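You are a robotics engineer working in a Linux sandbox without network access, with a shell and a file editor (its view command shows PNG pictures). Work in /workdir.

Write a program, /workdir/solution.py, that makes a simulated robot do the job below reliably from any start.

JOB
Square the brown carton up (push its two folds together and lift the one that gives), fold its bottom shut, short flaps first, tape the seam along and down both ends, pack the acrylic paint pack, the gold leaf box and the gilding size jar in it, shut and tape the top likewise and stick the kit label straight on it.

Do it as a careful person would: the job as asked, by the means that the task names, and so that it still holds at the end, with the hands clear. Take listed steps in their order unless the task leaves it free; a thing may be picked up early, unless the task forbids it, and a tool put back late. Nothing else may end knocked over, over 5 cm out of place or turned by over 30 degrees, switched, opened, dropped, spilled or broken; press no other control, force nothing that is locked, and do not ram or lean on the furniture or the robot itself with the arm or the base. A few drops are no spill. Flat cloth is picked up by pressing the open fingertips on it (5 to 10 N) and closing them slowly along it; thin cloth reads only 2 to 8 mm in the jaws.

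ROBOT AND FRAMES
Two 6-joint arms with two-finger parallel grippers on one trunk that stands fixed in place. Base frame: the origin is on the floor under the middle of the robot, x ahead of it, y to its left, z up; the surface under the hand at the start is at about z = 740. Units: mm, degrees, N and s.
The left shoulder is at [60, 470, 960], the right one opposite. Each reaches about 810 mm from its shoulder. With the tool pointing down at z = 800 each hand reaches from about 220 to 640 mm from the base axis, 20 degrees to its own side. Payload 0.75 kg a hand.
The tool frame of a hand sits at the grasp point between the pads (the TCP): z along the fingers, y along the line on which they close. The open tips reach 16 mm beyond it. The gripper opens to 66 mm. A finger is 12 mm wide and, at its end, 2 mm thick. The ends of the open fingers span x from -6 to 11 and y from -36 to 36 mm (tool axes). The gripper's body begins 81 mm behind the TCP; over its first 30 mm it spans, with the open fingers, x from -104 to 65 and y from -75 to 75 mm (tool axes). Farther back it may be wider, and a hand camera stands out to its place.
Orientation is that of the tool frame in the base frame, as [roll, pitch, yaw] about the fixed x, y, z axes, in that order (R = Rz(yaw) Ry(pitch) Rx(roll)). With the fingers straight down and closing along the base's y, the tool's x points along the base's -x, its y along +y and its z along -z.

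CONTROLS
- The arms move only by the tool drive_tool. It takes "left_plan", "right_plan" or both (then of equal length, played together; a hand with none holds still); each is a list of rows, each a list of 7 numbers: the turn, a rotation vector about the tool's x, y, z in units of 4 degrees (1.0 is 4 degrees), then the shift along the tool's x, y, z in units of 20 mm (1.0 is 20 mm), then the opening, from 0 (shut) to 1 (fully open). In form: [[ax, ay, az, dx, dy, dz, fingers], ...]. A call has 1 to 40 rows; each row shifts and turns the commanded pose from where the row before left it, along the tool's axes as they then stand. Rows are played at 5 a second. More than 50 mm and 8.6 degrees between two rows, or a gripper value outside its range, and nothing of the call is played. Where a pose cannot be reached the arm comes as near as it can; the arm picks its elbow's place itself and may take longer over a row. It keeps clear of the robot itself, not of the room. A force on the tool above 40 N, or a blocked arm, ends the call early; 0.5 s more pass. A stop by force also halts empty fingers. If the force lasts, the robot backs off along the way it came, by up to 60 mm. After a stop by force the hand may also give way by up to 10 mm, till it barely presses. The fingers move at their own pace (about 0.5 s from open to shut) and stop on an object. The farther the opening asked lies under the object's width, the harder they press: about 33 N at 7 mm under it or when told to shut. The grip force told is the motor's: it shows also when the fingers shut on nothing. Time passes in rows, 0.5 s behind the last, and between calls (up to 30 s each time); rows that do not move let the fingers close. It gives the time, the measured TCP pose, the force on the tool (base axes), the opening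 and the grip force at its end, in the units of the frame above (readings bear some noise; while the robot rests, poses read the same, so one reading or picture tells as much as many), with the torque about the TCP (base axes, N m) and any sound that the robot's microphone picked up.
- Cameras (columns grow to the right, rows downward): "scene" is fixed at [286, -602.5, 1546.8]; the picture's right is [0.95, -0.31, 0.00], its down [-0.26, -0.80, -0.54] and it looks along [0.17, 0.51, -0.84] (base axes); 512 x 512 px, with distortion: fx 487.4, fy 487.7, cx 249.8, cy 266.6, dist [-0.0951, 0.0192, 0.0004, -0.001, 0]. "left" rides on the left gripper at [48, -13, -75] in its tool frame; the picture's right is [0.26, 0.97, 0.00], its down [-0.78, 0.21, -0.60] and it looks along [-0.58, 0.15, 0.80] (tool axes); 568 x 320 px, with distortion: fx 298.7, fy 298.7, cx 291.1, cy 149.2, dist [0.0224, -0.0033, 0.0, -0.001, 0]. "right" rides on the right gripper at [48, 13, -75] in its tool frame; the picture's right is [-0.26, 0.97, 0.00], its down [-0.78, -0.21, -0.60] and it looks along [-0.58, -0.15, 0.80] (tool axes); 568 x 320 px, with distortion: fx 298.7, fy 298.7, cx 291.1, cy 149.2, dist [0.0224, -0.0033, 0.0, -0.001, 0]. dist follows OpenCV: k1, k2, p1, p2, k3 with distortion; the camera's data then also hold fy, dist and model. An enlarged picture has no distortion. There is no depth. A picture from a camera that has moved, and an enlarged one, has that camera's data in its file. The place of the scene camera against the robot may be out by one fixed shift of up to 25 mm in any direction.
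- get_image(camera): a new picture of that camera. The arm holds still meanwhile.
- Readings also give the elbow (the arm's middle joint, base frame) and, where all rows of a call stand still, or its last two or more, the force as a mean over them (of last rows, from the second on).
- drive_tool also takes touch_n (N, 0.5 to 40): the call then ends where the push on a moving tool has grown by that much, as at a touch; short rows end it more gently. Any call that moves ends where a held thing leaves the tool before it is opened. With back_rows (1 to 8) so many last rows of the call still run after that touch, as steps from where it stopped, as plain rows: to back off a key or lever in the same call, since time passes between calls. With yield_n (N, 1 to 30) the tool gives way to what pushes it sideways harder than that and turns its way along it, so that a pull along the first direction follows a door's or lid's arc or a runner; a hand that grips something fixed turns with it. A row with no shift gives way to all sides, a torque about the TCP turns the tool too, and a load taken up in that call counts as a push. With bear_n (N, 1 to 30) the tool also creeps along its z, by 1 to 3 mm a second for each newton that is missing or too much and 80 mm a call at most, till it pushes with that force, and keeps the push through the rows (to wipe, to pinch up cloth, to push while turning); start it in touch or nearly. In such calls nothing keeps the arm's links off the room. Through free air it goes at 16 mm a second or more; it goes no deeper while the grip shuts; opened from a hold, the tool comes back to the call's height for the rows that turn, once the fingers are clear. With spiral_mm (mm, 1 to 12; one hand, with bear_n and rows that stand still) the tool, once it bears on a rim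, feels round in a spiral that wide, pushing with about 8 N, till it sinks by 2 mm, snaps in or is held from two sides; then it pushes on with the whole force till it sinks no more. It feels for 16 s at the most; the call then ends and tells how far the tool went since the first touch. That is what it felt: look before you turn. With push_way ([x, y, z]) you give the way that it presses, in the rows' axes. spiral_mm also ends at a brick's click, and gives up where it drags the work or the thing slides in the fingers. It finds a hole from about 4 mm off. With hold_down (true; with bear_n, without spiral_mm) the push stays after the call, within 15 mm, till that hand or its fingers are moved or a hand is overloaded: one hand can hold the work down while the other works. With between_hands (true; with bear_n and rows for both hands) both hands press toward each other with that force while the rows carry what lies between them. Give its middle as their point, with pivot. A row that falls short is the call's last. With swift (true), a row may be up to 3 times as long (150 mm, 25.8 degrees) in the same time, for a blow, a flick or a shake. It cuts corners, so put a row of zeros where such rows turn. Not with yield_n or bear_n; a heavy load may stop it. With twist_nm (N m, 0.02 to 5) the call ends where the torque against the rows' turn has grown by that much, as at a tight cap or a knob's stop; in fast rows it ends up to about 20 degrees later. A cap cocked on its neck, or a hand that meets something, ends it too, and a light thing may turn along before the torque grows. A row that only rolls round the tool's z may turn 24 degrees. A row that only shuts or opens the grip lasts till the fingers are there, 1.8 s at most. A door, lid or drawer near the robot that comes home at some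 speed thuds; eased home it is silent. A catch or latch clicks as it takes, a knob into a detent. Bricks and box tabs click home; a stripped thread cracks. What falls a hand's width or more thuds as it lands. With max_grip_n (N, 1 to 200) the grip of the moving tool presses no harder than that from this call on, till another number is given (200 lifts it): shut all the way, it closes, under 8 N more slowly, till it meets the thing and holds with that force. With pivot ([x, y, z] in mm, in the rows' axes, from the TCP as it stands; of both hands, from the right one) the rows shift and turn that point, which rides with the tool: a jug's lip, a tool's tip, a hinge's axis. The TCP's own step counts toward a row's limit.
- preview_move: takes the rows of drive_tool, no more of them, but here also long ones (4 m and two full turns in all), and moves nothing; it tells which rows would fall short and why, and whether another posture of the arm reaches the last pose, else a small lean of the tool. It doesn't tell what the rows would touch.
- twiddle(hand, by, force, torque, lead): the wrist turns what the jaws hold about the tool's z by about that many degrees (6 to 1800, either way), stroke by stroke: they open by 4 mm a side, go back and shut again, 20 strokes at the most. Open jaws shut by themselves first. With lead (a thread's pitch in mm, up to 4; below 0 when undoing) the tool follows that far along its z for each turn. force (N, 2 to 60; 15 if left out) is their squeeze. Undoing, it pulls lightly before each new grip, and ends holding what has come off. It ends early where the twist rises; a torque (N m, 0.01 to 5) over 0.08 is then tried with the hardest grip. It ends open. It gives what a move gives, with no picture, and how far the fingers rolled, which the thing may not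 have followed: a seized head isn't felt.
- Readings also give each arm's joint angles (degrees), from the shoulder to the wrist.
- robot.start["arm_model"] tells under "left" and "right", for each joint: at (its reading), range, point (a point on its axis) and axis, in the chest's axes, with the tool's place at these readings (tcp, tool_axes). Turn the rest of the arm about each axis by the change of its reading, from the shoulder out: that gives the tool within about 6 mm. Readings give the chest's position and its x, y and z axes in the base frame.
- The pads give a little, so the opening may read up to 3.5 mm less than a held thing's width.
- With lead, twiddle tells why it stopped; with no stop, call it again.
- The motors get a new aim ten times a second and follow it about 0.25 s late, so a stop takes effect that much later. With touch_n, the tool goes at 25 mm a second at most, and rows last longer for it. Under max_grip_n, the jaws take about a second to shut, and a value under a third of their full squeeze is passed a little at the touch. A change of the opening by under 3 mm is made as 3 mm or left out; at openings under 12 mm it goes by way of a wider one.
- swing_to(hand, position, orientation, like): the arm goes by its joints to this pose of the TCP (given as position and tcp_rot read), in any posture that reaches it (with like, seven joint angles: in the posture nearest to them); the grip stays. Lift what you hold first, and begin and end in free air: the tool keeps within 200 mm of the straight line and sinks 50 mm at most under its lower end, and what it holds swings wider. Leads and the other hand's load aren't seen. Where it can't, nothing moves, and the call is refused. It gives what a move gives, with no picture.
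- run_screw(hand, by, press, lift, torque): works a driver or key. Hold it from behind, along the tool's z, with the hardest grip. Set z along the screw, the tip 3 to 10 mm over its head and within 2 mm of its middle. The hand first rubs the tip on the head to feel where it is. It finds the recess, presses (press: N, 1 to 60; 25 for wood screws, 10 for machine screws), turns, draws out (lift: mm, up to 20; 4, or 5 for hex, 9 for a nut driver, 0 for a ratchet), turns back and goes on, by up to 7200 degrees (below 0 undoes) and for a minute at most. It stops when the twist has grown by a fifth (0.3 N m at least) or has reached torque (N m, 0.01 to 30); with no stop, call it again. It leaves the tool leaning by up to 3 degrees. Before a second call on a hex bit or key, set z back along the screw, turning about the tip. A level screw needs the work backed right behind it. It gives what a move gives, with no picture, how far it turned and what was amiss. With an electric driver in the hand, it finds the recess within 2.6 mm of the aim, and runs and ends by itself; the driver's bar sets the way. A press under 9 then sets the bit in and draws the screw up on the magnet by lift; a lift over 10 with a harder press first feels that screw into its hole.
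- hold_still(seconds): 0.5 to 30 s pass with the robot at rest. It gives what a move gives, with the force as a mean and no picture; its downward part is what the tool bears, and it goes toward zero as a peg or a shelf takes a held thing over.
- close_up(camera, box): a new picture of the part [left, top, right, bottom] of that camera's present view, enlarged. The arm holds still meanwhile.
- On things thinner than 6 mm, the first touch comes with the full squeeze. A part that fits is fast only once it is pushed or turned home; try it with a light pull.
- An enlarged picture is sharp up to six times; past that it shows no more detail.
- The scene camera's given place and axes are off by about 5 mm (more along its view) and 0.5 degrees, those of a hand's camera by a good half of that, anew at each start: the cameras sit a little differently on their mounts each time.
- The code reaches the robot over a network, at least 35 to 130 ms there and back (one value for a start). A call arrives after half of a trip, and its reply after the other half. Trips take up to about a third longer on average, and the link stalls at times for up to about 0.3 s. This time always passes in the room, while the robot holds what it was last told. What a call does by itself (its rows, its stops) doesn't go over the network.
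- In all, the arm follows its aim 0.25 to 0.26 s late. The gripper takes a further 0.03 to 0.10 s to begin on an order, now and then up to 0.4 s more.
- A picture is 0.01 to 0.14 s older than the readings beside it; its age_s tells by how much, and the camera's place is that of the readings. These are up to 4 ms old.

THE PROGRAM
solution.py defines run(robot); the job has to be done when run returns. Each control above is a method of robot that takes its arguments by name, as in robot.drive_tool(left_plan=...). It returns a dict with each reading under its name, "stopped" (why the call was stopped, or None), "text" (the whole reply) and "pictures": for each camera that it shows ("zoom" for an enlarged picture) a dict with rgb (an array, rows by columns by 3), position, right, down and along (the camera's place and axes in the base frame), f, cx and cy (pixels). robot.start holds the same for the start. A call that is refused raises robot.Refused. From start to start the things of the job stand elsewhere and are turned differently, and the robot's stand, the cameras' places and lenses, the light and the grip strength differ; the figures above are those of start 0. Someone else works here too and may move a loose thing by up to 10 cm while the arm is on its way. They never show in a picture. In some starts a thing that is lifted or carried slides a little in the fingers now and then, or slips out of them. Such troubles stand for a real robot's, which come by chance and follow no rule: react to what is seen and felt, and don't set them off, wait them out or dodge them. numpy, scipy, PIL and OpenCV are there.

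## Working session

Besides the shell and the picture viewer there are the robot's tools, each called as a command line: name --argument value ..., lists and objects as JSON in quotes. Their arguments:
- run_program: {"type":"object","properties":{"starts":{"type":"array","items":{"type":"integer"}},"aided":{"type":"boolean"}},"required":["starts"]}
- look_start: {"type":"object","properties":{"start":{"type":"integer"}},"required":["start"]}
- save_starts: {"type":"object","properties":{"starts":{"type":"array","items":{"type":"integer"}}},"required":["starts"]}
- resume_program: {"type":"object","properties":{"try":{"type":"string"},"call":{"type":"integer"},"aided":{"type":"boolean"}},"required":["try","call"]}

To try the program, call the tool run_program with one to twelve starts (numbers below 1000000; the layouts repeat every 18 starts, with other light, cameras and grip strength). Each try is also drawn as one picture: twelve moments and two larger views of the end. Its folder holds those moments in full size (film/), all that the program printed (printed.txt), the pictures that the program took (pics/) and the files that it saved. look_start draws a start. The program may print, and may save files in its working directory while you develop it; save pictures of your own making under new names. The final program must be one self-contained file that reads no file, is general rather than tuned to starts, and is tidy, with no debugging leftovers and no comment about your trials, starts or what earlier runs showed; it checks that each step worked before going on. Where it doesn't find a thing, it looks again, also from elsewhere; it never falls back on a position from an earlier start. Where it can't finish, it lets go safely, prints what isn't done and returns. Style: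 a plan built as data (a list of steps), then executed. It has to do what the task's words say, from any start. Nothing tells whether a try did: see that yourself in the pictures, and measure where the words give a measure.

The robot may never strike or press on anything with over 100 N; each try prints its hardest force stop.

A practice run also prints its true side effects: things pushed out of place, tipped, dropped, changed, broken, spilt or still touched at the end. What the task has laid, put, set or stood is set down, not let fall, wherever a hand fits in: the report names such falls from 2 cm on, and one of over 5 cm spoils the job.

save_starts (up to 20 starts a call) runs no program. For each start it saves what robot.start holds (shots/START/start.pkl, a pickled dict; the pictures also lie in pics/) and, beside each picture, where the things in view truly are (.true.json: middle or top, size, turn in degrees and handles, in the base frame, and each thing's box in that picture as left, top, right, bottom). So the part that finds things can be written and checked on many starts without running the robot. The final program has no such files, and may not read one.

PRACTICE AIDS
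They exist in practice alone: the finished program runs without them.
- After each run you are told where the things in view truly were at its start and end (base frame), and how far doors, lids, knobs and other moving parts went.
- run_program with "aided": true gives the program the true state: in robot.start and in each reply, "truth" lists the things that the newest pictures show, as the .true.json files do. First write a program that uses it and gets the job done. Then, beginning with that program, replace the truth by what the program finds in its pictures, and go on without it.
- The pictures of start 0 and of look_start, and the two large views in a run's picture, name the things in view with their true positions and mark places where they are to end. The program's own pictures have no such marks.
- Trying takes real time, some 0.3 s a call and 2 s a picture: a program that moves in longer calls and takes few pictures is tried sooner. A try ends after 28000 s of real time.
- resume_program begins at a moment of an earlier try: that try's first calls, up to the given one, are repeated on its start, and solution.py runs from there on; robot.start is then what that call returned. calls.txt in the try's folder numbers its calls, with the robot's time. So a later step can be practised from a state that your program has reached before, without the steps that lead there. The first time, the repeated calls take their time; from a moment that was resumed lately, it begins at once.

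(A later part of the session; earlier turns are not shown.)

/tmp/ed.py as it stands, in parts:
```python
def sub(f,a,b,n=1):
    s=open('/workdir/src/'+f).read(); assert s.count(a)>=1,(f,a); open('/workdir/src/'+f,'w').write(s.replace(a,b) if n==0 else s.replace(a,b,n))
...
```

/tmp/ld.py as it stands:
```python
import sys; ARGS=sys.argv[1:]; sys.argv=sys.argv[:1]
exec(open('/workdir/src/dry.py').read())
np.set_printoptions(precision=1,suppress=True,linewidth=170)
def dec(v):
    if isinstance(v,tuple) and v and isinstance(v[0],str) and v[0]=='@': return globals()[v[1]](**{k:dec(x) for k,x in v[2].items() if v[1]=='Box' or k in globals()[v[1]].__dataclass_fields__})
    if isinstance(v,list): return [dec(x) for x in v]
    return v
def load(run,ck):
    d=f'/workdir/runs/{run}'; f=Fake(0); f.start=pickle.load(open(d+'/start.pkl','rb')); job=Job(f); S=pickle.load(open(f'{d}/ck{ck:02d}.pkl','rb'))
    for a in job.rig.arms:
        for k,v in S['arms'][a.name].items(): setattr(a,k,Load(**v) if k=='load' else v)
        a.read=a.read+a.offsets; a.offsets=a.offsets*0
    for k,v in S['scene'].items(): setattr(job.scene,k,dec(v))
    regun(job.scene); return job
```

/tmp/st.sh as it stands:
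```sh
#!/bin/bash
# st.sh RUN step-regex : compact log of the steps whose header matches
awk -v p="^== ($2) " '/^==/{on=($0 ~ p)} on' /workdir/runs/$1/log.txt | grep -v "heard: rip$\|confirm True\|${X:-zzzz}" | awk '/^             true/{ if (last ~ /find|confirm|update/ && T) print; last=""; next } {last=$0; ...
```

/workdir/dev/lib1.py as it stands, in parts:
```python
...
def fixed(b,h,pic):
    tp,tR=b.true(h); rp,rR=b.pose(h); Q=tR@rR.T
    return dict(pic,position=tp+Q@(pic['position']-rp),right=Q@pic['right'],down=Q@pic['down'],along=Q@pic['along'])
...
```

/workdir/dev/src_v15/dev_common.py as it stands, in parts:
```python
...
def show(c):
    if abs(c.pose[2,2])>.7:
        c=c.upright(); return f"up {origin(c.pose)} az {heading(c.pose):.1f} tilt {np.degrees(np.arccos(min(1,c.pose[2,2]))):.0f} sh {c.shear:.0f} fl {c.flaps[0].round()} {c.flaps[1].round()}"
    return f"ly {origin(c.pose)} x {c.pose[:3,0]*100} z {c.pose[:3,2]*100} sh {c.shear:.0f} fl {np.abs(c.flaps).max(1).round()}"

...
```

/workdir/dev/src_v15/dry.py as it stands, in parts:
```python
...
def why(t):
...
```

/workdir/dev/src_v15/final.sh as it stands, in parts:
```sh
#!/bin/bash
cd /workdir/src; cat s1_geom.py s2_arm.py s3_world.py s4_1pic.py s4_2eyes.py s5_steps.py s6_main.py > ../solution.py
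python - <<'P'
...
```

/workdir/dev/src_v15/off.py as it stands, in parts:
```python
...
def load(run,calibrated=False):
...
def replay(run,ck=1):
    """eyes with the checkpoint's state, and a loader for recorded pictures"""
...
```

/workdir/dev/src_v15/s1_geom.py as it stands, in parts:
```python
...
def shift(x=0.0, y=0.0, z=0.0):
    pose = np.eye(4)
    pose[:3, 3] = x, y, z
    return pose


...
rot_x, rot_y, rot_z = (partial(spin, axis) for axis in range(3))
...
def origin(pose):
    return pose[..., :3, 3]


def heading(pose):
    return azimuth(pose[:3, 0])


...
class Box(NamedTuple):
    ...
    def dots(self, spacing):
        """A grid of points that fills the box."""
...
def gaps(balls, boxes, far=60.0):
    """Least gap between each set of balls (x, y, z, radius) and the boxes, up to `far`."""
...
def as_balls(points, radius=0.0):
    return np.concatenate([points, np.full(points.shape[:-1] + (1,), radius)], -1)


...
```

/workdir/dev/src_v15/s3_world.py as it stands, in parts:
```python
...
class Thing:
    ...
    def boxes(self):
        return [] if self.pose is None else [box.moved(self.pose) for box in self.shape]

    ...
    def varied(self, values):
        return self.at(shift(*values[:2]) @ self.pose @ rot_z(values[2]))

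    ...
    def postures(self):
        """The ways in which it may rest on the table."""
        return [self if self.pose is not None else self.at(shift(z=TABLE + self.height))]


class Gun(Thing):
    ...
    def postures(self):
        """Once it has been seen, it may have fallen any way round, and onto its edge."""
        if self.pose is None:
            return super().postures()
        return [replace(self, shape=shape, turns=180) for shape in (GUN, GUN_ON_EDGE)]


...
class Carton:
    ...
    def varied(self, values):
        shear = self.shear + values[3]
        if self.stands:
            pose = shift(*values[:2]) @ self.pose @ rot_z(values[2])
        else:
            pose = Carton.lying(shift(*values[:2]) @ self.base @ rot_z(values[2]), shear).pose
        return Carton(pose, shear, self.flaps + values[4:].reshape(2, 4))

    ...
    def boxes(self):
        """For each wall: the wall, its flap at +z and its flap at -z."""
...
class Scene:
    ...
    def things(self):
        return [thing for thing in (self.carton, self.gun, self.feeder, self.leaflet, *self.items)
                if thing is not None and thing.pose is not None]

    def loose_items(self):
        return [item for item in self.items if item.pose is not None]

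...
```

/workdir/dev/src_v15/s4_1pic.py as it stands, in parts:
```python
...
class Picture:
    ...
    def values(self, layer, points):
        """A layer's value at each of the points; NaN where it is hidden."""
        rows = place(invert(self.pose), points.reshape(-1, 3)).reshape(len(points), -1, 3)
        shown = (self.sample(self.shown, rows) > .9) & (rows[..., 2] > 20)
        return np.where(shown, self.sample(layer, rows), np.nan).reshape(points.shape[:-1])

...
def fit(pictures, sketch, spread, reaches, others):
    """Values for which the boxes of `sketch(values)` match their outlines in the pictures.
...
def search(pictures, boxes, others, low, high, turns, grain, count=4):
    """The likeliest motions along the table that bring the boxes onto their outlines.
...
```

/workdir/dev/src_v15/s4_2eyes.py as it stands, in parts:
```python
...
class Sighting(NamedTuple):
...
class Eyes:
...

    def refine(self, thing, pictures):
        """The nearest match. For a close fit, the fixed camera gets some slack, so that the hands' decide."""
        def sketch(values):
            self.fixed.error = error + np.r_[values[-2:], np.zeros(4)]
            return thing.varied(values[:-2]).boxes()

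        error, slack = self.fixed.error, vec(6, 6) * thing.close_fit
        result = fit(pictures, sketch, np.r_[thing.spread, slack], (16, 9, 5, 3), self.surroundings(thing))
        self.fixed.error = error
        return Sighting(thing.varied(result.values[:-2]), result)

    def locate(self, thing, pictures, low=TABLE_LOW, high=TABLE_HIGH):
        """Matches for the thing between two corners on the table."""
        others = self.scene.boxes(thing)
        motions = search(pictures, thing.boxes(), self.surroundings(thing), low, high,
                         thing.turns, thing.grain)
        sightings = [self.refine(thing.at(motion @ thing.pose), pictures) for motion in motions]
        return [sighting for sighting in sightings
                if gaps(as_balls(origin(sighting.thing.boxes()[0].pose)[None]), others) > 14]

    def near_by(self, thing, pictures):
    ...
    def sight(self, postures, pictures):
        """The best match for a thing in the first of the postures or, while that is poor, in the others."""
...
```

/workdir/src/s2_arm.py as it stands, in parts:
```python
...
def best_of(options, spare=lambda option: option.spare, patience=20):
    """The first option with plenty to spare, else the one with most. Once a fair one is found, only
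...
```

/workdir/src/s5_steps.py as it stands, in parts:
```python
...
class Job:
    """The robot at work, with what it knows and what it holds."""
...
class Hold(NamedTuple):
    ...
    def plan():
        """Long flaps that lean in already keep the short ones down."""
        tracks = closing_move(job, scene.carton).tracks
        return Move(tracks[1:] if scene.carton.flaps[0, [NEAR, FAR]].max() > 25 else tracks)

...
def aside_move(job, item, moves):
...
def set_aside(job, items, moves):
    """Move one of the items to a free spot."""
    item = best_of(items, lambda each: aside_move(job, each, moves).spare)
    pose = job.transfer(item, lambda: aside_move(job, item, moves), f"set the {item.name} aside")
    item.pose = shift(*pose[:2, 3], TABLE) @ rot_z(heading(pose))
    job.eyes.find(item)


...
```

```bash
cd /workdir; /tmp/st.sh 120_start4023 '8' ; echo; /tmp/st.sh 120_start4021 '2'; echo;  /tmp/st.sh 120_start4020 '6|7'
```

```text
== 8 tape the bottom (call 302, t 613)
 303 confirm False [148/188 d0.8 n1 p2] tape gun [482.8 -593.5] -10
 305 find None [148/188 d0.8 n6 p2] tape gun [482.9 -593.4] -10
 318 lift r [452 -602 857] e[1.4 3.9 -2.5] r0.6 F[0 -1 -9] w21.8
 325 seat r [359 -304 1063] e[3.2 -0.8 -3.3] r0.5 F[-6 -4 -7] w21.8
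 326 round r [480 -290 1044] e[-0.1 0.4 -6.5] r0.9 F[-7 -4 -7] w21.8
 330 update None [88/99 d1.2 n2 p2] up [364.7 -141.5 866.5] az 124.9 tilt 0 sh 87 fl [90 90 90 90] [-2 -0 -1 1]
 332 in_hand [113/165 p3] [0.5 0.4 -0.9 -1.2 -0.8 2.4] nominal [-143 5 -40] seen [-135 3 -37] None
 heard: rip, rip, rip
 336 start r [441 -237 1106] e[0.2 -2.9 2.7] r0.6 F[6 1 4] w21.8
 heard: rip, rip
 337 roll r [392 -159 1108] e[5.6 -3.2 5.5] r1.0 F[-2 -6 4] w21.8
 338 away l [334 -99 972] e[3.2 -0.1 -4] r0.4 F[0 -2 -4] w61.4
 343 press l [379 -61 925] e[0.8 -1.4 -0.8] r0.5 F[-1 1 17] w0.0
 343 update None [107/114 d1.4 n1 p2] up [363.4 -141.8 866.5] az 124.6 tilt 0 sh 88 fl [90 90 90 90] [-3 -0 -1 0]
 345 in_hand [75/116 p3] [3 0.2 -2.5 0.3 1.4 1.6] nominal [-11 -6 16] seen [-8 2 16] None
 heard: rip, rip, rip, rip
 heard: snap
 351 finish r [288 6 1054] e[6.3 -5.5 -3.8] r1.7 F[0 16 -2] w23.3
 360 down r [452 -607 762] e[0.8 -0.4 1.9] r0.5 F[-4 0 4] w21.8
 363 find None [222/236 d0.6 n1 p3] up [361.1 -142.3 866.5] az 124.7 tilt 0 sh 87 fl [90 90 90 90] [-2 1 1 -0]
 370 tape_shows False (8 calls)
!! Setback at 'tape the bottom': it has not worked
 380 away r [480 -300 1031] e[0.8 1.3 -0.4] r0.2 F[0 1 -5] w65.9
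 381 away l [213 -14 1024] e[0.1 1.4 0.7] r0.2 F[2 0 -4] w65.9
 381 find None [240/250 d0.7 n1 p3] up [361.7 -142.1 866.5] az 124.6 tilt 0 sh 87 fl [90 90 90 90] [-2 1 1 -0]
 384 find None [239/256 d0.6 n1 p3] up [360.7 -141.9 866.5] az 125.1 tilt 0 sh 87 fl [90 90 90 90] [-2 1 1 -1]
 392 find None [245/258 d0.6 n1 p3] up [360.4 -141.6 866.5] az 125.3 tilt 0 sh 87 fl [90 90 90 90] [-2 1 1 -1]
 395 find None [242/254 d0.6 n1 p3] up [360.2 -141.6 866.5] az 125.3 tilt 0 sh 87 fl [90 90 90 90] [-2 1 1 -1]
 398 tape_shows False (8 calls)
== 8 tape the bottom (call 406, t 781)
 409 catch l [317 -96 943] e[-1.2 0.1 -0.6] r0.4 F[-1 0 4] w62.2
 410 press l [318 -96 924] e[-11.3 2.3 -1.8] r2.2 F[-7 11 19] w50.3
 410 update None [147/156 d0.9 n1 p3] up [362.2 -142.6 866.5] az 125.3 tilt 0 sh 87 fl [90 90 90 90] [-2 1 1 -1]
 413 find None [109/140 d0.9 n6 p1] tape gun [485.7 -590.5] -4
 427 lift r [453 -610 856] e[-2.2 -2.7 -2.8] r0.6 F[0 0 -10] w21.8
 434 seat r [356 -303 1064] e[0.2 -0.9 -2.8] r0.6 F[-5 -5 -7] w21.8
 435 round r [480 -292 1044] e[0.5 -2.6 -6.2] r0.9 F[-7 -3 -7] w21.8
 439 update None [87/96 d1.2 n1 p2] up [362.9 -143.8 866.5] az 125.0 tilt 0 sh 87 fl [90 90 90 90] [-2 1 1 -1]
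 441 in_hand [116/167 p3] [1 0.1 0.4 -1.6 -0.7 2.5] nominal [-137 -1 -36] seen [-128 -3 -34] None
 heard: rip, rip
 445 start r [442 -238 1107] e[2.3 -2.2 3] r0.7 F[6 3 5] w21.8
 heard: rip, rip, rip
 446 roll r [390 -163 1109] e[5.9 -4.2 5.4] r0.8 F[-1 -6 4] w21.8
 447 away l [330 -97 974] e[0.6 0.9 -1.7] r0.2 F[1 -2 -5] w61.4
 451 press l [374 -61 926] e[-2.2 0.7 -0.5] r0.7 F[-5 4 15] w0.0
 451 update None [101/110 d1.3 n1 p2] up [363.7 -143.6 866.5] az 125.1 tilt 0 sh 87 fl [90 90 90 90] [-2 1 1 -1]
 453 in_hand [75/109 p3] [3.7 0.1 -1.7 0.3 1.5 1.3] nominal [-10 -2 17] seen [-8 5 16] None
 heard: rip, rip, rip, rip
 heard: rip, rip
 heard: snap
 459 finish r [291 4 1055] e[8 -3.3 -3.6] r1.9 F[0 15 -1] w23.7
 468 down r [456 -608 763] e[1.3 -1.2 2.5] r0.6 F[-5 2 4] w21.8
 471 find None [231/240 d0.6 n1 p3] up [363.5 -143.5 866.5] az 124.6 tilt 0 sh 87 fl [90 90 90 90] [-2 1 1 -1]
 478 tape_shows True (4 calls)
 482 find None [203/219 d0.9 n1 p3] up [363.3 -143.5 866.5] az 124.8 tilt 0 sh 87 fl [90 90 90 90] [-1 2 1 -1]

== 2 push its folds together and lift the one that gives (call 113, t 313)
 117 confirm False [151/157 d0.6 n1 p3] ly [372.2 -145.9 746.1] x [0.4 -100 -0] z [-100 -0.4 0] sh 2 fl [0 0]
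 120 find None [153/158 d0.6 n1 p3] ly [372.3 -146 746.1] x [0.4 -100 -0] z [-100 -0.4 0] sh 2 fl [0 0]
 137 down l [371 41 742] e[-0.3 -0.3 0.7] r0.2 F[-3 7 8] w0.0 | r [374 -347 741] e[0.7 -0.8 0.5] r0.3 F[-5 -2 4] w0.0
 138 touch l [373 38 743] e[1.4 3.1 1.3] r0.3 F[-7 13 10] w0.0 | r [374 -330 744] e[1.2 -3.5 0.4] r0.2 F[-6 -4 2] w0.0
 STOP stopped in row 9 (left hand): the force on the tool passed its limit at 40 N (the readings are from after the stop); the commanded pose is now t
 139 squeeze l [368 37 743] e[0 0 0] r0.0 F[0 2 2] w0.0 | r [370 -330 743] e[0 0 0] r0.0 F[-2 0 1] w0.0
!! Setback at 'push its folds together and lift the one that gives': a move was stopped: stopped in row 9 (left hand): the force on the tool passed it
 141 away r [373 -337 818] e[4.1 1.4 5.8] r1.6 F[1 1 -5] w12.2
 142 away l [363 68 810] e[1.3 -4.3 8.9] r1.6 F[6 -6 -6] w12.8
 142 find None [146/153 d0.9 n2 p3] ly [365.2 -150.3 746.1] x [-6.1 -99.8 -0] z [-99.8 6.1 0] sh 2 fl [0 0]
 145 find None [140/146 d1.1 n1 p3] ly [365.2 -151.5 746.1] x [-6.1 -99.8 -0] z [-99.8 6.1 0] sh 2 fl [0 0]
== 2 push its folds together and lift the one that gives (call 148, t 351)
 148 find None [139/145 d1.0 n1 p3] ly [365.2 -150.4 746.1] x [-6.1 -99.8 -0] z [-99.8 6.1 0] sh 2 fl [0 0]
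 153 confirm False [144/150 d0.6 n1 p3] ly [364.8 -152.9 746.1] x [-6.4 -99.8 -0] z [-99.8 6.4 0] sh 2 fl [0 0]
 156 find None [140/151 d0.6 n1 p3] ly [364.7 -152.8 746.1] x [-6.5 -99.8 -0] z [-99.8 6.5 0] sh 2 fl [0 0]
 173 down l [379 34 742] e[2.6 0.4 0.6] r0.4 F[-4 5 9] w0.0 | r [353 -353 741] e[1.4 -0.2 0.5] r0.2 F[-5 -3 2] w0.0
 174 touch l [382 32 742] e[5.3 4.2 0.7] r0.6 F[-4 9 8] w0.0 | r [355 -337 744] e[2.4 -3.3 0.5] r0.2 F[-5 -5 3] w0.0
 175 squeeze l [376 32 742] e[-0.9 -0.8 1] r0.8 F[10 18 0] w0.0 | r [355 -336 744] e[2.5 1.3 0.5] r1.7 F[5 -23 0] w0.0
 176 lift l [375 31 742] e[-1.9 -0.9 1] r0.7 F[5 9 0] w0.0 | r [354 -309 822] e[-0.4 8.4 4.9] r2.1 F[5 -6 0] w0.0
 179 ease l [373 29 742] e[-3.3 -2.8 0.9] r0.8 F[-3 1 -2] w0.0 | r [356 -327 799] e[2.5 -0.1 1.9] r0.8 F[-6 -4 1] w0.0
 180 find None [102/109 d0.8 n1 p3] ly [362.7 -147.4 771.1] x [-5.7 -99.8 -0] z [-99.8 5.7 0] sh 22 fl [1 1]

== 6 fold the short bottom flaps (call 162, t 400)
 178 fold l [332 -96 894] e[0.7 -0.5 3.2] r0.4 F[8 -16 1] w0.0 | r [415 -202 890] e[-1.2 2.9 -0.4] r0.5 F[-1 3 5] w0.0
 180 find None [337/400 d0.7 n2 p3] up [383.7 -144.6 866.5] az 128.4 tilt 0 sh 88 fl [-0 76 3 76] [-0 2 3 -0]
== 7 fold the long bottom flaps (call 188, t 464)
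 203 press r [402 -127 908] e[-1 2.3 0.5] r0.4 F[2 1 5] w66.0
 206 fold l [311 -96 934] e[-0.7 -1.7 3] r0.8 F[-2 0 4] w2.4
 207 update None [113/117 d1.7 n1 p3] up [385.6 -144.9 866.5] az 129.0 tilt 0 sh 88 fl [-3 88 76 88] [-1 2 1 -1]
!! Setback at 'fold the long bottom flaps': no room or reach to fold the long flaps
 212 away r [404 -130 1064] e[0.3 -0.9 -2.9] r0.3 F[-7 -7 -5] w65.6
 213 away l [291 -39 948] e[-1 -1.6 2.1] r0.4 F[3 -7 0] w14.8
 213 find None [308/372 d0.7 n2 p3] up [332 -112.4 866.5] az 104.6 tilt 0 sh 88 fl [-0 88 34 88] [1 2 1 0]
== 7 fold the long bottom flaps (call 261, t 578)
 261 find None [269/329 d0.7 n2 p3] up [365.6 -142.4 866.5] az 125.1 tilt 0 sh 88 fl [-1 88 35 88] [2 2 2 -0]
 281 fold l [298 -87 936] e[1.2 0.9 4.9] r0.8 F[2 -3 4] w2.4
 281 update None [109/131 d1.8 n2 p3] up [363.1 -143.3 866.5] az 125.7 tilt 0 sh 88 fl [-6 88 76 88] [1 2 2 -0]
 293 fold r [436 -193 941] e[0.7 1.8 1.4] r0.2 F[3 1 3] w2.4
 294 update None [87/90 d2.0 n1 p3] up [362.4 -137.7 866.5] az 123.0 tilt 0 sh 88 fl [66 88 43 88] [1 2 1 -0]
 306 catch l [320 -95 952] e[-2.6 -4.4 8.4] r1.1 F[0 -2 8] w63.2
 308 press l [323 -94 925] e[-10.2 -0.3 -1.5] r1.6 F[-4 4 16] w49.2
 308 find None [87/90 d1.1 n1 p3] up [365.1 -137.9 866.5] az 122.1 tilt 0 sh 89 fl [90 90 90 90] [1 2 -0 -0]
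```

```bash
cd /workdir; export OMP_NUM_THREADS=1; cat > /tmp/pp.py <<'E'
import sys,glob,pickle,cv2,numpy as np
run=sys.argv[1]; ims=[]
for a in sys.argv[2:]:
    lo,hi=(map(int,a.split('-')) if '-' in a else (int(a),int(a)))
    for f in sorted(glob.glob(f'/workdir/runs/{run}/p0*.pkl')):
        n=int(f[-8:-4])
        if lo<=n<=hi:
            d=pickle.load(open(f,'rb')); im=d['shot']['rgb'][...,::-1]; h=320; im=cv2.resize(im,(int(im.shape[1]*h/im.shape[0]),h)); c=np.zeros((320,568,3),np.uint8); c[:,:im.shape[1]]=im[:,:568]
            cv2.putText(c,f'{n} {d["cam"]}',(4,16),0,.55,(0,255,255),1); ims.append(c)
while len(ims)%3: ims.append(np.zeros_like(ims[0]))
cv2.imwrite('/workdir/v/a.jpg',np.vstack([np.hstack(ims[i:i+3]) for i in range(0,len(ims),3)]),[1,90])
E
python /tmp/pp.py 120_start4023 371-378 479-482
```

```text
(no output)
```

View /workdir/v/a.jpg

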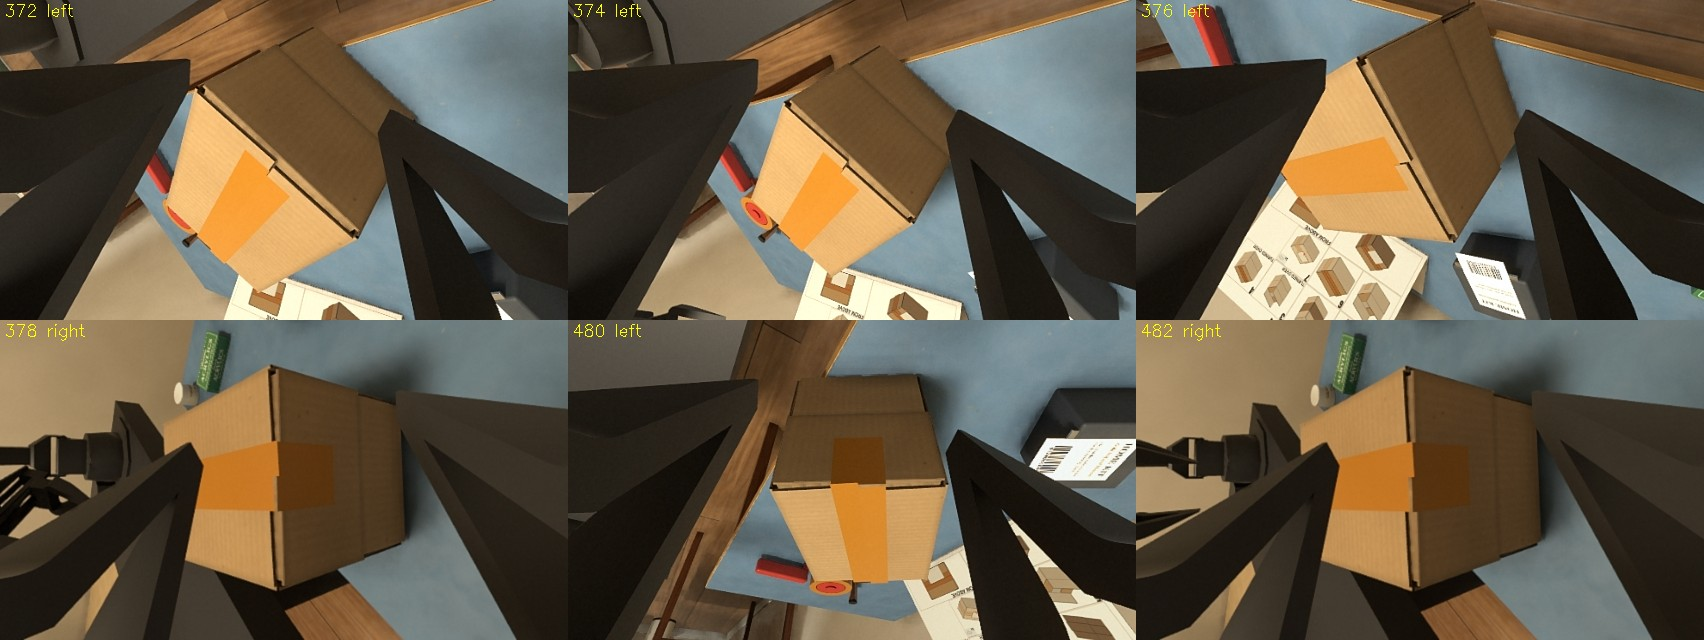

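```bash
cd /workdir; export OMP_NUM_THREADS=1 OPENBLAS_NUM_THREADS=1; cat > /tmp/q.py <<'E'
exec(open('/tmp/ld.py').read())
job=load('120_start4017',11); s=job.scene
for it in s.items: print(it.name,origin(it.pose),heading(it.pose),it.size)
print(origin(s.feeder.pose),show(s.carton))
paint,box,jar=s.items
for it in s.items:
    m=aside_move(job,it,[]); print(it.name,m.spare,[why(t) for t in m.tracks])
box.pose=shift(360.9,175.1,740)@rot_z(-44)
m=aside_move(job,box,[]); print(m.spare,[why(t) for t in m.tracks])
E
python /tmp/q.py; /tmp/st.sh 120_start4017 '9|10' | tail -20; /tmp/st.sh 120_start4024 '11|18'
```

```text
acrylic paint pack [391.6 240.5 740. ] -79.65765163633174 [110.  52.  28.]
gold leaf box [393.3 230.7 740. ] -76.32985267043671 [85. 50. 32.]
gilding size jar [275.7 413.  740. ] -1.4568518366808857e-14 [48. 48. 41.]
[559.3 114.5 740. ] ly [380.7 -64.  818.5] x [-21.1  97.7   0. ] z [97.7 21.1  0. ] sh 87 fl [90.  3.]
acrylic paint pack -12.15418301106866 ['l:box[393 231 756]ball44@shut']
gold leaf box -7.003312757169169 ['l:box[392 240 754]ball31@shut']
gilding size jar 12.0 ['l:table@in', 'l:table@open']
-0.8174948259077155 ['l:box[392 240 754]ball32@in']
== 9 have the tape gun in its place (call 440, t 910)
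== 10 lay it on its side (call 440, t 910)
 453 take l [284 -67 896] e[0.1 -1.4 1.2] r0.8 F[-9 13 4] w47.2 | r [415 -241 894] e[-0.2 2.7 -1] r0.4 F[15 -7 -4] w47.2
 454 move l [380 53 847] e[-4.2 -1.2 4.3] r0.8 F[-11 19 13] w46.8 | r [434 -163 843] e[3.6 -0.6 0.3] r0.4 F[-2 -16 6] w46.4
 459 find None [299/314 d0.7 n1 p3] ly [380.7 -64 818.5] x [-21.1 97.7 0] z [97.7 21.1 0] sh 87 fl [90 3]
== 11 stand it top up (call 390, t 821)
 408 take l [331 10 844] e[0.7 -1.4 1] r0.4 F[-4 18 5] w48.8 | r [329 -210 841] e[0.9 0.3 -1.9] r0.6 F[-4 -15 4] w47.2
 410 move l [358 89 824] e[-1.4 -1.8 3.6] r0.8 F[-6 13 8] w48.4 | r [358 -129 827] e[-1.3 2.5 6.3] r1.3 F[-3 -12 9] w47.6
 413 find None [141/147 d0.8 n22 p3] ly [391 -19.6 818.5] x [0.5 100 0] z [-100 0.5 -0] sh 93 fl [2 90]
!! Setback at 'stand it top up': it has not worked
 427 away r [331 -24 1049] e[-1.1 0.6 -0.9] r0.4 F[2 0 -4] w65.6
 428 away l [347 73 1019] e[-1.6 -1.5 0.6] r0.3 F[0 0 -5] w63.6
 428 find None [164/166 d0.7 n1 p3] ly [391 -19.6 818.5] x [0.4 100 0] z [-100 0.4 -0] sh 93 fl [2 90]
 431 find None [147/168 d0.8 n2 p3] ly [391 -19.6 818.5] x [0.4 100 0] z [-100 0.4 -0] sh 93 fl [2 90]
== 11 stand it top up (call 434, t 924)
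 434 find None [139/169 d0.8 n2 p3] ly [391 -19.7 818.5] x [0.4 100 0] z [-100 0.4 -0] sh 92 fl [4 90]
 455 take l [362 90 842] e[-1.9 -1.5 -0.7] r0.5 F[-3 12 2] w48.0 | r [360 -128 841] e[-2.1 2.6 -1.2] r0.5 F[-4 -13 6] w47.2
 457 move l [358 91 822] e[-1.1 -0.3 1.3] r0.7 F[-5 13 5] w48.0 | r [354 -127 823] e[-5.2 4.1 2.8] r0.9 F[-6 -13 6] w47.2
 460 find None [122/143 d1.4 n2 p3] up [334.7 -18.2 792.2] az 89.2 tilt 0 sh 91 fl [2 2 1 2] [90 90 90 90]
== 18 draw it over for taping (call 589, t 1234)
 605 take l [233 69 883] e[1 0.3 -2.9] r0.7 F[-3 6 4] w2.4 | r [440 -101 889] e[0.9 -0 3.3] r0.5 F[0 -1 3] w2.4
 607 move l [256 -136 897] e[2.9 1.4 2.6] r0.9 F[-2 11 4] w4.8 | r [494 -192 896] e[7.7 -9.4 2.4] r1.7 F[-10 -4 0] w2.4
 612 find None [276/313 d0.7 n2 p3] up [377.2 -145.6 792.2] az 119.1 tilt 0 sh 93 fl [3 -29 -32 -34] [90 90 90 90]
!! Setback at 'draw it over for taping': it has not worked
 624 away r [402 -122 1129] e[1.9 -1.5 -0.5] r0.2 F[6 4 0] w65.6
 625 away l [318 -57 1057] e[0.8 1.5 -0.7] r0.1 F[0 -1 -4] w66.0
 625 find None [301/352 d0.6 n2 p3] up [376.6 -146.1 792.2] az 119.0 tilt 0 sh 93 fl [2 -29 -31 -33] [90 90 90 90]
== 18 draw it over for taping (call 628, t 1309)
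 628 find None [276/350 d0.7 n6 p3] up [376.6 -146.3 792.2] az 119.0 tilt 0 sh 92 fl [2 -30 -29 -33] [90 90 90 90]
 645 take l [244 -125 888] e[-2.6 -2.9 0.9] r0.4 F[-2 14 1] w2.4 | r [484 -184 893] e[1 -0.3 -1.3] r0.3 F[0 -1 4] w2.4
 646 move l [252 -138 895] e[-1.9 -0.2 0.5] r0.3 F[-2 16 -1] w2.4 | r [487 -184 893] e[0.2 -1.3 -0.6] r0.3 F[-13 -4 -2] w2.4
 647 find None [141/147 d0.9 n1 p3] up [369.1 -159.9 792.2] az 123.2 tilt 0 sh 93 fl [-4 -28 -9 -36] [90 90 90 90]
```

```bash
cd /workdir; cat src/s4_1pic.py; cat src/off.py
```

```text
# ---------------------------------------------------------------------------- pictures

# Ranges of warmth (red over blue), greenness and lightness: logarithms, less the table's.
COLOURS = {"table": ((-1, .2), (-.11, .11), (-1.1, .35)),
           "card": ((.66, 4), (-.15, .7), (-1.7, 2)),
           "green": ((-1, .8), (.11, 2), (-3, 2)),
           "glossy": ((-1, 4), (-2, 2), (-5, 4)),
           "pale": ((-1, .72), (-.12, .12), (-.6, 3)),
           "white": ((-1, .56), (-.12, .12), (-.1, 3)),
           "red": ((.4, 4), (-2, -.2), (-3, 2)),
           "orange": ((1.2, 4), (-.2, 2), (-3, 2))}
COLOUR_BLUR = np.float32((.12, .06, .2))
TONES = np.array([(1, 0, -1), (-.5, 1, -.5), (0, 1, 0)], np.float32)


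def tones_of(rgb):
    """Warmth, greenness and lightness; a red that is cut off is estimated from green and blue."""
    logs = np.log(cv2.GaussianBlur(rgb.astype(np.float32), (0, 0), .8) + 6)
    red, green, blue = np.moveaxis(logs, -1, 0)
    red[:] = np.where(rgb[..., 0] < 250, red, np.maximum(red, green + .6 * (green - blue)))
    return logs @ TONES.T


class Camera:
    def __init__(self, name, arm, shot):
        self.name, self.arm = name, arm
        self.error = np.zeros(6)        # shift and turn from where it is said to be
        self.mount = np.eye(4) if arm is None else invert(arm.hand(arm.read)) @ said_pose(shot)
        tones = tones_of(shot["rgb"]).reshape(-1, 3)
        lit = tones[tones[:, 2] > np.percentile(tones[:, 2], 30)]
        self.table_tone = np.median(lit[lit[:, 0] < np.percentile(lit[:, 0], 3) + .15], 0)


def said_pose(shot):
    pose = shift(*shot["position"])
    axes = np.transpose([shot["right"], shot["down"], shot["along"]])
    pose[:3, :3] = Rotation.from_matrix(axes).as_matrix()
    return pose


class Picture:
    """A picture without distortion, in which the robot's own body counts as hidden."""

    def __init__(self, camera, shot, body):
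        self.camera, self.said = camera, said_pose(shot)
        self.read = camera.arm.read.copy() if camera.arm else None
        self.lens = np.array([(shot["f"], 0, shot["cx"]),
                              (0, shot.get("fy", shot["f"]), shot["cy"]), (0, 0, 1)])
        straighten = partial(cv2.undistort, cameraMatrix=self.lens,
                             distCoeffs=vec(*shot.get("dist", [0] * 5)))
        self.tones = tones_of(straighten(shot["rgb"])) - camera.table_tone
        self.masks = {}
        shown = np.ones(self.tones.shape[:2], np.uint8)
        for x, y, z, radius in place_balls(invert(self.pose), body):
            if z > radius + 15:
                size = shot["f"] * (radius + 4 + z / 60) * math.hypot(x, y, z) / z ** 2
                cv2.circle(shown, self.pixels(vec(x, y, z)).round().astype(int), int(size), 0, -1)
        unlike_robot = ("table", "card", "green") + ("white",) * bool(camera.arm)
        coloured, gaudy = (sum(self.mask(colour) / 255 for colour in colours)
                           for colours in (unlike_robot, ("red", "orange")))
        shown |= (coloured > .5) & (self.tones[..., 2] > -.8) | (gaudy > .9)
        shown = cv2.morphologyEx(shown, cv2.MORPH_CLOSE, np.ones((5, 5), np.uint8))
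        shown &= straighten(np.full_like(shown, 255)) // 255
        self.shown = 255 * cv2.erode(shown, np.ones((5, 5), np.uint8), borderValue=0)

    @property
    def pose(self):
        arm = self.camera.arm
        said = arm.hand(self.read + arm.offsets) @ self.camera.mount if arm else self.said
        return said @ nudge(self.camera.error)

    def pixels(self, points):
        """Where points, given in the camera's frame, show."""
        return (points / np.maximum(points[..., 2:], 1)) @ self.lens[:2].T

    def mask(self, colour):
        """For each pixel, from 0 to 255, how surely it has that colour."""
        if colour not in self.masks:
            low, high = np.float32(COLOURS[colour]).T
            within = np.minimum(self.tones - low, high - self.tones) / COLOUR_BLUR
            most = 255 if colour == "table" else 255 - self.mask("table")
            self.masks[colour] = np.rint(np.clip(.5 + within.min(-1), 0, 1) * most).astype(np.uint8)
        return self.masks[colour]

    def sample(self, layer, points):
        """Values of a layer at rows of points, given in the camera's frame; a mask's are from 0 to 1."""
        values = cv2.remap(layer, self.pixels(points).astype(np.float32), None, cv2.INTER_LINEAR)
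        return values / np.float32(255) if layer.dtype == np.uint8 else values

    def values(self, layer, points):
        """A layer's value at each of the points; NaN where it is hidden."""
        rows = place(invert(self.pose), points.reshape(-1, 3)).reshape(len(points), -1, 3)
        shown = (self.sample(self.shown, rows) > .9) & (rows[..., 2] > 20)
        return np.where(shown, self.sample(layer, rows), np.nan).reshape(points.shape[:-1])

    def shares(self, colour, points):
        return self.values(self.mask(colour), points)

    def warmth(self, points):
        return self.values(self.tones[..., 0].copy(), points)

    def find_edges(self, colour, points, normals, reach):
        """Along each normal: how far away the colour ends, if it ends there, and if that shows."""
        def line(offsets):
            return points[:, None] + offsets[..., None] * normals[:, None]

        steps, window = np.linspace(-reach, reach, 41), np.linspace(-4, 4, 17)
        pixel = points[:, 2:] / self.lens[0, 0]
        shown = self.sample(self.shown, line(steps))
        sure = self.sample(self.mask(colour), line(steps))
        offsets = steps[np.cumsum((sure - .5) * shown, 1).argmax(1)]
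        for _ in range(2):
            near = line(offsets[:, None] + pixel * window)
            tones = self.sample(self.tones, near) * (1, 1.5, .3)
            outer = tones[:, -3:].mean(1)
            step = tones[:, :3].mean(1) - outer
            mix = np.einsum("nij,nj->ni", tones - outer[:, None], step / (step ** 2).sum(1)[:, None].clip(1e-3))
            offsets = offsets + (mix.clip(0, 1).mean(1) - .5) * 8.5 * pixel[:, 0]
        sure = self.sample(self.mask(colour), near)
        found = (sure[:, :4].mean(1) - sure[:, -4:].mean(1) > .4) & (self.sample(self.shown, near).min(1) > .9)
        return offsets, found, shown[:, 20] > .9


# ---------------------------------------------------------------------------- outlines

SURE, PLAIN = .62, .76      # share of an outline that must match, and that leaves no need to look on
ENDLESS_TABLE = box_between((-5e3, -5e3, TABLE - 20), (5e3, 5e3, TABLE), "table")
# The surround for a thing whose colours stand out against any background.
BACKDROP = [Box(shift(*side * axis), np.full(3, 15e3), "table") for axis in np.eye(3) for side in (2e4, -2e4)]


def stretched(box):
    """The matrix that stretches the unit box to this one."""
    return box.pose * np.r_[box.half, 1]


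@cache
def unit_prism(is_round):
    """Face normals, and first and last points of the edges, of the unit box or cylinder."""
    sides = 24 if is_round else 4
    angles = np.arange(sides) * 360 / sides
    ring = np.c_[cos(angles), sin(angles), np.zeros(sides)]
    corners = place(rot_z(180 / sides), ring) / cos(180 / sides)
    following = np.roll(corners, 1, 0)
    return (np.vstack([ring, Z, -Z]), np.vstack([corners + Z, corners - Z, corners - Z]),
            np.vstack([following + Z, following - Z, corners + Z]))


def first_hits(boxes, eye, points):
    """For the rays from the eye through the points: the box met first (or -1), and how far on."""
    depths = []
    for box in boxes:
        faces, inward = unit_prism(box.is_round)[0], invert(stretched(box))
        start = place(inward, eye)
        rates = (place(inward, points) - start) @ faces.T + 1e-12
        crossings = (1 - faces @ start) / rates
        enter = np.where(rates < 0, crossings, -np.inf).max(1)
        leave = np.where(rates > 0, crossings, np.inf).min(1)
        depths.append(np.where((enter < leave) & (enter > 0), enter, np.inf))
    return np.where(np.isfinite(np.min(depths, 0)), np.argmin(depths, 0), -1), np.min(depths, 0)


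class Outline(NamedTuple):
    """Spots at which a colour ends, each fixed on one of the boxes."""
    owners: np.ndarray
    spots: np.ndarray
    normals: np.ndarray
    colours: np.ndarray

    def on(self, boxes):
        frames = np.array([stretched(box) for box in boxes])[self.owners]
        return np.einsum("nij,nj->ni", frames[:, :3, :3], self.spots) + origin(frames)

    def only(self, keep):
        return Outline(*(column[keep] for column in self))


def outline_of(boxes, eye, width, others, spacing=8):
    """The outline as seen from the eye, where the colour and its surround are `width` wide.

    Only the table among the other boxes counts as a surround, and no other colour may lie behind.
    """
    columns = []
    for index, box in enumerate(boxes):
        _, firsts, lasts = unit_prism(box.is_round)
        runs = (lasts - firsts) * box.half
        counts = np.round(np.linalg.norm(runs, axis=1) / spacing + .4 * box.is_round).astype(int)
        edges = np.repeat(np.arange(len(runs)), counts)
        shares = (np.arange(len(edges)) - (np.cumsum(counts) - counts)[edges] + .5) / counts[edges]
        spots = firsts[edges] + shares[:, None] * (lasts - firsts)[edges]
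        points = place(stretched(box), spots)
        normals = unit(np.cross(runs[edges] @ box.pose[:3, :3].T, points - eye))
        normals *= np.sign(((points - origin(box.pose)) * normals).sum(1))[:, None]
        columns.append((np.full(len(edges), index), spots, normals, np.full(len(edges), box.colour)))
    outline = Outline(*map(np.concatenate, zip(*columns)))
    outline = outline.only(outline.colours != "")
    colours = np.array([box.colour for box in boxes + others] + [""])
    for offset in (.3, -.5, width / 2, width, -width / 2):
        hits, depths = first_hits(boxes + others, eye, outline.on(boxes) + offset * outline.normals)
        own, same = (hits >= 0) & (hits < len(boxes)), colours[hits] == outline.colours
        surround = (colours[hits] == "table") | own & ~same & (depths > .97)
        outline = outline.only(own & same if offset < 0 else surround)
    behind, _ = first_hits(others, eye, outline.on(boxes) - width / 2 * outline.normals)
    return outline.only(np.isin(colours[len(boxes):][behind], ("", "table")))


class Fit(NamedTuple):
    values: np.ndarray
    matched: int        # spots of the outline that were found where they should be
    shown: int          # spots that were in view
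    doubt: float        # of the first two values

    @property
    def share(self):
        return (self.matched + 2) / (self.shown + 4)

    @property
    def score(self):
        return 2 * self.matched - self.shown

    @property
    def sure(self):
        return self.share > SURE and self.doubt < 2.2

    @property
    def plain(self):
        return self.share > PLAIN and self.doubt < 1.3


def fit(pictures, sketch, spread, reaches, others):
    """Values for which the boxes of `sketch(values)` match their outlines in the pictures.

    `spread` says how far each value may be expected to lie from zero.
    """
    free, values = np.flatnonzero(spread), np.zeros(len(spread))
    for reach in reaches:
        trials = []
        for change in [*np.eye(len(spread))[free] * .1, 0]:
            trials.append((sketch(values + change), [invert(picture.pose) for picture in pictures]))
        boxes = trials[-1][0]
        slopes, offsets, shown = [np.zeros((0, len(free)))], [[]], 0
        for i, picture in enumerate(pictures):
            outline = outline_of(boxes, origin(picture.pose), max(reach, 4), others)
            for colour in set(outline.colours):
                own = outline.only(outline.colours == colour)
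                points = np.array([place(views[i], own.on(varied)) for varied, views in trials])
                normals = own.normals @ picture.pose[:3, :3]
                offset, found, visible = picture.find_edges(colour, points[-1], normals, reach)
                slopes.append(((points[:-1] - points[-1]) * normals).sum(-1).T[found] * 10)
                offsets.append(offset[found])
                shown += visible.sum()
        slopes, offsets = np.vstack(slopes), np.concatenate(offsets)
        step, misses = np.zeros(len(free)), offsets
        for scale in np.geomspace(reach, max(reach / 4, 1), 8):
            weights = 1 / (1 + (misses / scale) ** 2) ** 2 / max(reach, 3) ** 2
            doubts = np.linalg.inv((slopes.T * weights) @ slopes + np.diag(spread[free] ** -2.0))
            step = doubts @ ((slopes.T * weights) @ offsets - values[free] / spread[free] ** 2)
            misses = offsets - slopes @ step
        values[free] += step
    return Fit(values, int((np.abs(misses) < 3).sum()), int(shown),
               math.sqrt(np.linalg.norm(doubts[:2, :2], 2)))


class Silhouette:
    """Where pictures show card or bare table round a point, in front of nothing but the table."""
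    STEP = 6.0

    def __init__(self, pictures, point, radius, table, *others):
        xs, ys = (np.arange(8 - half, half - 8, self.STEP) for half in table.half[:2])
        self.grid = place(table.pose, np.stack(np.meshgrid(xs, ys, table.half[2]), -1)[:, :, 0])
        self.views = []
        for picture in pictures:
            eye = origin(picture.pose)
            card, bare = (picture.shares(colour, self.grid) > .8 for colour in ("card", "table"))
            near = np.linalg.norm(np.cross(unit(self.grid - eye), point - eye), axis=-1) < radius
            counts = (card | bare) & near
            counts[counts] = first_hits([table, *others], eye, self.grid[counts])[0] == 0
            self.views.append((eye, counts, card[counts]))

    def misfit(self, boxes):
        """The area, in square mm, in which boxes of card disagree with it; slivers do not count."""
        area = 0
        for eye, counts, card in self.views:
            wrong = np.zeros(counts.shape, np.uint8)
            wrong[counts] = (first_hits(boxes, eye, self.grid[counts])[0] >= 0) != card
            area += cv2.erode(wrong, np.ones((3, 3), np.uint8)).sum() * self.STEP ** 2
        return area


def search(pictures, boxes, others, low, high, turns, grain, count=4):
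    """The likeliest motions along the table that bring the boxes onto their outlines.

    The first box's middle is tried between `low` and `high`, turned by up to `turns` either way.
    """
    pivot = origin(boxes[0].pose)
    spots = np.stack(np.meshgrid(*(np.arange(a, b + 1, grain) for a, b in zip(low, high)), pivot[2:]), -1)
    spots = spots.reshape(-1, 3)
    spots = spots[gaps(as_balls(spots[:, None]), [box for box in others if box.colour != "table"]) > 12]
    patches = spots[:, None] + grain * np.array([NOWHERE, X, -X, Y, -Y])
    shares = np.array([picture.shares(boxes[0].colour, patches) for picture in pictures])
    visible = np.isfinite(shares).any(-1)
    likely = ((shares > .5).sum(-1) > 1).sum(0) > visible.sum(0) * .5
    spots, visible = spots[likely], visible[:, likely]
    if not len(spots):
        return []
    radius = max(np.linalg.norm(box.dots(1e3)[:, :2] - pivot[:2], axis=1).max() for box in boxes)
    angles = np.linspace(-turns, turns, 1 + 2 * math.ceil(math.radians(turns) * radius / grain))
    cells, scores = np.unique(spots // 150, axis=0, return_inverse=True)[1], np.zeros((len(angles), len(spots)))
    for (i, angle), cell in itertools.product(enumerate(angles), set(cells)):
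        group = spots[cells == cell]
        turned = [box.moved(shift(*group.mean(0)) @ rot_z(angle) @ shift(*-pivot)) for box in boxes]
        contrasts = [np.zeros((len(group), 0))]
        for picture in itertools.compress(pictures, visible[:, cells == cell].any(1)):
            outline = outline_of(turned, origin(picture.pose), 2 * grain, [ENDLESS_TABLE], 2 * grain)
            for colour in set(outline.colours):
                own = outline.only(outline.colours == colour)
                points = own.on(turned) + (group - group.mean(0))[:, None]
                contrasts.append(picture.shares(colour, points - grain * own.normals)
                                 - picture.shares(colour, points + grain * own.normals))
        contrasts = np.hstack(contrasts)
        scores[i, cells == cell] = np.nansum(contrasts, 1) / (np.isfinite(contrasts).sum(1) + 15)
    motions = []
    while len(motions) < count and scores.max() > .15:
        i, j = np.unravel_index(scores.argmax(), scores.shape)
        motions.append(shift(*spots[j]) @ rot_z(angles[i]) @ shift(*-pivot))
        scores[np.ix_(np.abs(angles - angles[i]) < 25, np.linalg.norm(spots - spots[j], axis=1) < 3 * grain)] = 0
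    return motions


"""offline vision helpers"""
import sys,glob,copy
for f in ['s1_geom.py','s2_arm.py','s3_world.py']+sorted(glob.glob('/workdir/src/s4_*.py'))+['dev_common.py']: exec(compile(open(f if f[0]=='/' else '/workdir/src/'+f).read(),f,'exec'))
class Fake:
    class Refused(Exception): pass
    def __init__(s,start): s.start=start
def load(run,calibrated=False):
    D=pickle.load(open(glob.glob(f'/workdir/runs/{run}*/rec.pkl')[0],'rb')); rig=Rig(Fake(D['start'])); E=Eyes(rig,Scene())
    cams={'scene':E.fixed,**{a.name:c for a,c in E.hands.items()}}; P=[]
    def setcal(v):
        rows=v[12:].reshape(5,6).copy(); E.fixed.error=rows[0]
        for i,(a,c) in enumerate(E.hands.items()): a.offsets,c.error=rows[1+i],rows[3+i]
    for r in D['rec']:
        if r['tag'] not in('start','first','cal'): setcal(D['values'])
        c=cams[r['cam']]
        if c.arm: c.arm.read=r['read']
        p=Picture(c,r['shot'],r['body']); p.tag=r['tag']; p.shot=r['shot']; P.append(p)
    if not calibrated: setcal(D['values']*0)
    E.setcal=setcal
    return E,P,D
def sheet(ims,cols,name='a'):
    w=max(i.shape[1] for i in ims); rows=[]
    for i in range(0,len(ims),cols):
        r=ims[i:i+cols]; c=np.zeros((max(x.shape[0] for x in r),w*cols,3),np.uint8)
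        for j,x in enumerate(r): c[:x.shape[0],j*w:j*w+x.shape[1]]=x
        rows.append(c)
    cv2.imwrite(f'/workdir/v/{name}.jpg',np.vstack(rows),[1,90])
def free_camera(p,boxes):
    """the picture's own camera correction against the boxes"""
    keep=p.camera.error.copy()
    def sk(v): p.camera.error=keep+v; return boxes
    r=fit([p],sk,vec(30,30,30,5,5,5),(25,14,8,5,3,3),ROBOT_BOXES); sk(r.values); pose=p.pose; p.camera.error=keep
    return pose,r
def dec(v):
    if isinstance(v,tuple) and v and isinstance(v[0],str) and v[0]=='@': return globals()[v[1]](**{k:dec(x) for k,x in v[2].items() if v[1]=='Box' or k in globals()[v[1]].__dataclass_fields__})
    if isinstance(v,list): return [dec(x) for x in v]
    return v
def replay(run,ck=1):
    """eyes with the checkpoint's state, and a loader for recorded pictures"""
    d=f'/workdir/runs/{run}'; rig=Rig(Fake(pickle.load(open(d+'/start.pkl','rb')))); E=Eyes(rig,Scene()); S=pickle.load(open(f'{d}/ck{ck:02d}.pkl','rb'))
    for a in rig.arms: a.offsets=S['arms'][a.name]['offsets']
    for k,v in S['scene'].items(): setattr(E.scene,k,dec(v))
    regun(E.scene)
    cams={'scene':E.fixed,**{a.name:c for a,c in E.hands.items()}}
    for c,v in zip(cams.values(),S['cams']): c.error,c.mount,c.table_tone=v
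    def pics(lo,hi):
        out=[]
        for f in sorted(glob.glob(d+'/p[0-9]*.pkl')):
            n=int(f[-8:-4])
            if lo<=n<=hi:
                r=pickle.load(open(f,'rb')); c=cams[r['cam']]
                if c.arm: c.arm.read=r['read']
                p=Picture(c,r['shot'],r['body']); p.shot=r['shot']; p.n=n; out.append(p)
        return out
    return E,pics,S
```

```bash
cd /workdir; export OMP_NUM_THREADS=1; python /tmp/pp.py 120_start4017 81-87; cp v/a.jpg v/b.jpg; ls runs/120_start4017/look_008*
```

```text
runs/120_start4017/look_0080_find.jpg
runs/120_start4017/look_0087_find.jpg
runs/120_start4017/look_0089_find.jpg
```

View /workdir/runs/120_start4017/look_0080_find.jpg

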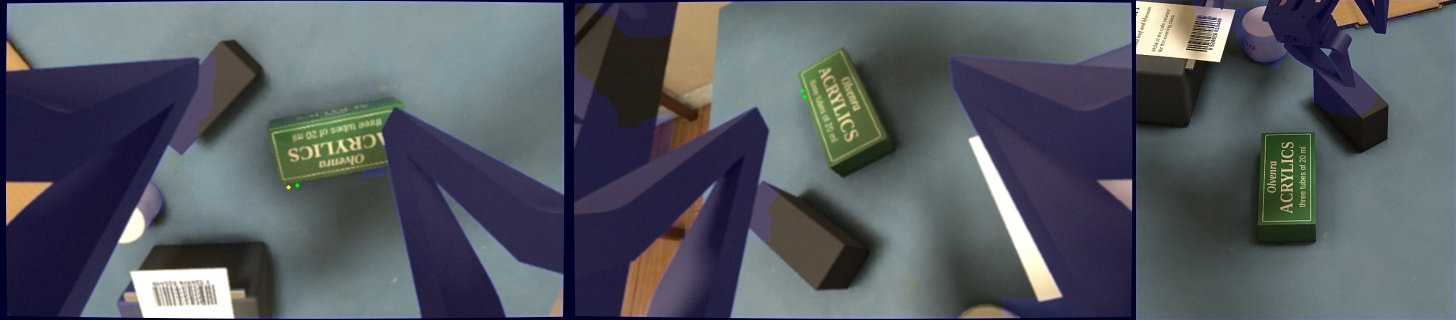

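```bash
cd /workdir; export OMP_NUM_THREADS=1 OPENBLAS_NUM_THREADS=1; cat > /tmp/e.py <<'E'
exec(open('/tmp/ed.py').read())
sub('s4_2eyes.py','''    def refine(self, thing, pictures):
''','''    def is_apart(self, thing):
        """Whether the thing's middle lies outside of all other things."""
        return gaps(as_balls(origin(thing.boxes()[0].pose)[None]), self.scene.boxes(thing)) > 10

    def refine(self, thing, pictures):
''')
sub('s4_2eyes.py','''        self.fixed.error = error
        return Sighting(thing.varied(result.values[:-2]), result)
''','''        self.fixed.error, seen = error, thing.varied(result.values[:-2])
        return Sighting(seen, result._replace(matched=0) if thing.close_fit and not self.is_apart(seen) else result)
''')
sub('s4_2eyes.py','''        others = self.scene.boxes(thing)
        motions = search(''','''        motions = search(''')
sub('s4_2eyes.py','''        return [sighting for sighting in sightings
                if gaps(as_balls(origin(sighting.thing.boxes()[0].pose)[None]), others) > 14]
''','''        return [sighting for sighting in sightings if self.is_apart(sighting.thing)]
''')
sub('s5_steps.py','''    """Move one of the items to a free spot."""
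    item = best_of(items, lambda each: aside_move(job, each, moves).spare)
''','''    """Move one of the items to a free spot; if it is hemmed in, a neighbour goes first."""
    def spare(each):
        return aside_move(job, each, moves).spare

    item = best_of(items, spare)
    if spare(item) <= 0:
        skin = as_balls(item.box().dots(20))
        item = best_of((each for each in job.scene.loose_items() if gaps(skin, [each.box()]) < 40), spare)
''')
E
python /tmp/e.py; cat > /tmp/q.py <<'E'
exec(open('/workdir/src/off.py').read())
np.set_printoptions(precision=1,suppress=True)
E,pics,S=replay('120_start4017',1); s=E.scene; paint,box,jar=s.items
print(origin(box.pose),heading(box.pose))
box.pose=shift(391-362,206-94)@box.pose
for lo,hi in ((81,82),(83,87)):
    P=pics(lo,hi); print([(p.n,p.camera.name) for p in P])
    r=E.sight(box.postures() if lo>81 else [box],P); print(origin(r.thing.pose),heading(r.thing.pose),r.thing.size,r.fit[1:],r.fit.sure)
E
python /tmp/q.py
cat > /tmp/q2.py <<'E'
exec(open('/tmp/ld.py').read())
job=load('120_start4017',11); s=job.scene
paint,box,jar=s.items
box.pose=shift(360.9,175.1,740)@rot_z(-44)
Job.transfer=lambda s,t,plan,what:(print(what,plan().spare),t.pose)[1]
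set_aside(job,[box],[])
E
python /tmp/q2.py
```

```text
[365.3  91.6 740. ] -60.531932342725
[(81, 'scene'), (82, 'left')]
[354.2 133.  740. ] -44.69625266992421 [85. 50. 32.] (34, 61, 1.917277434691658) False
[(84, 'left'), (86, 'right'), (87, 'scene')]
[348.5 134.9 740. ] -47.09488084855227 [85. 50. 32.] (46, 96, 1.5401518825140263) False
set the acrylic paint pack aside 12.0
```

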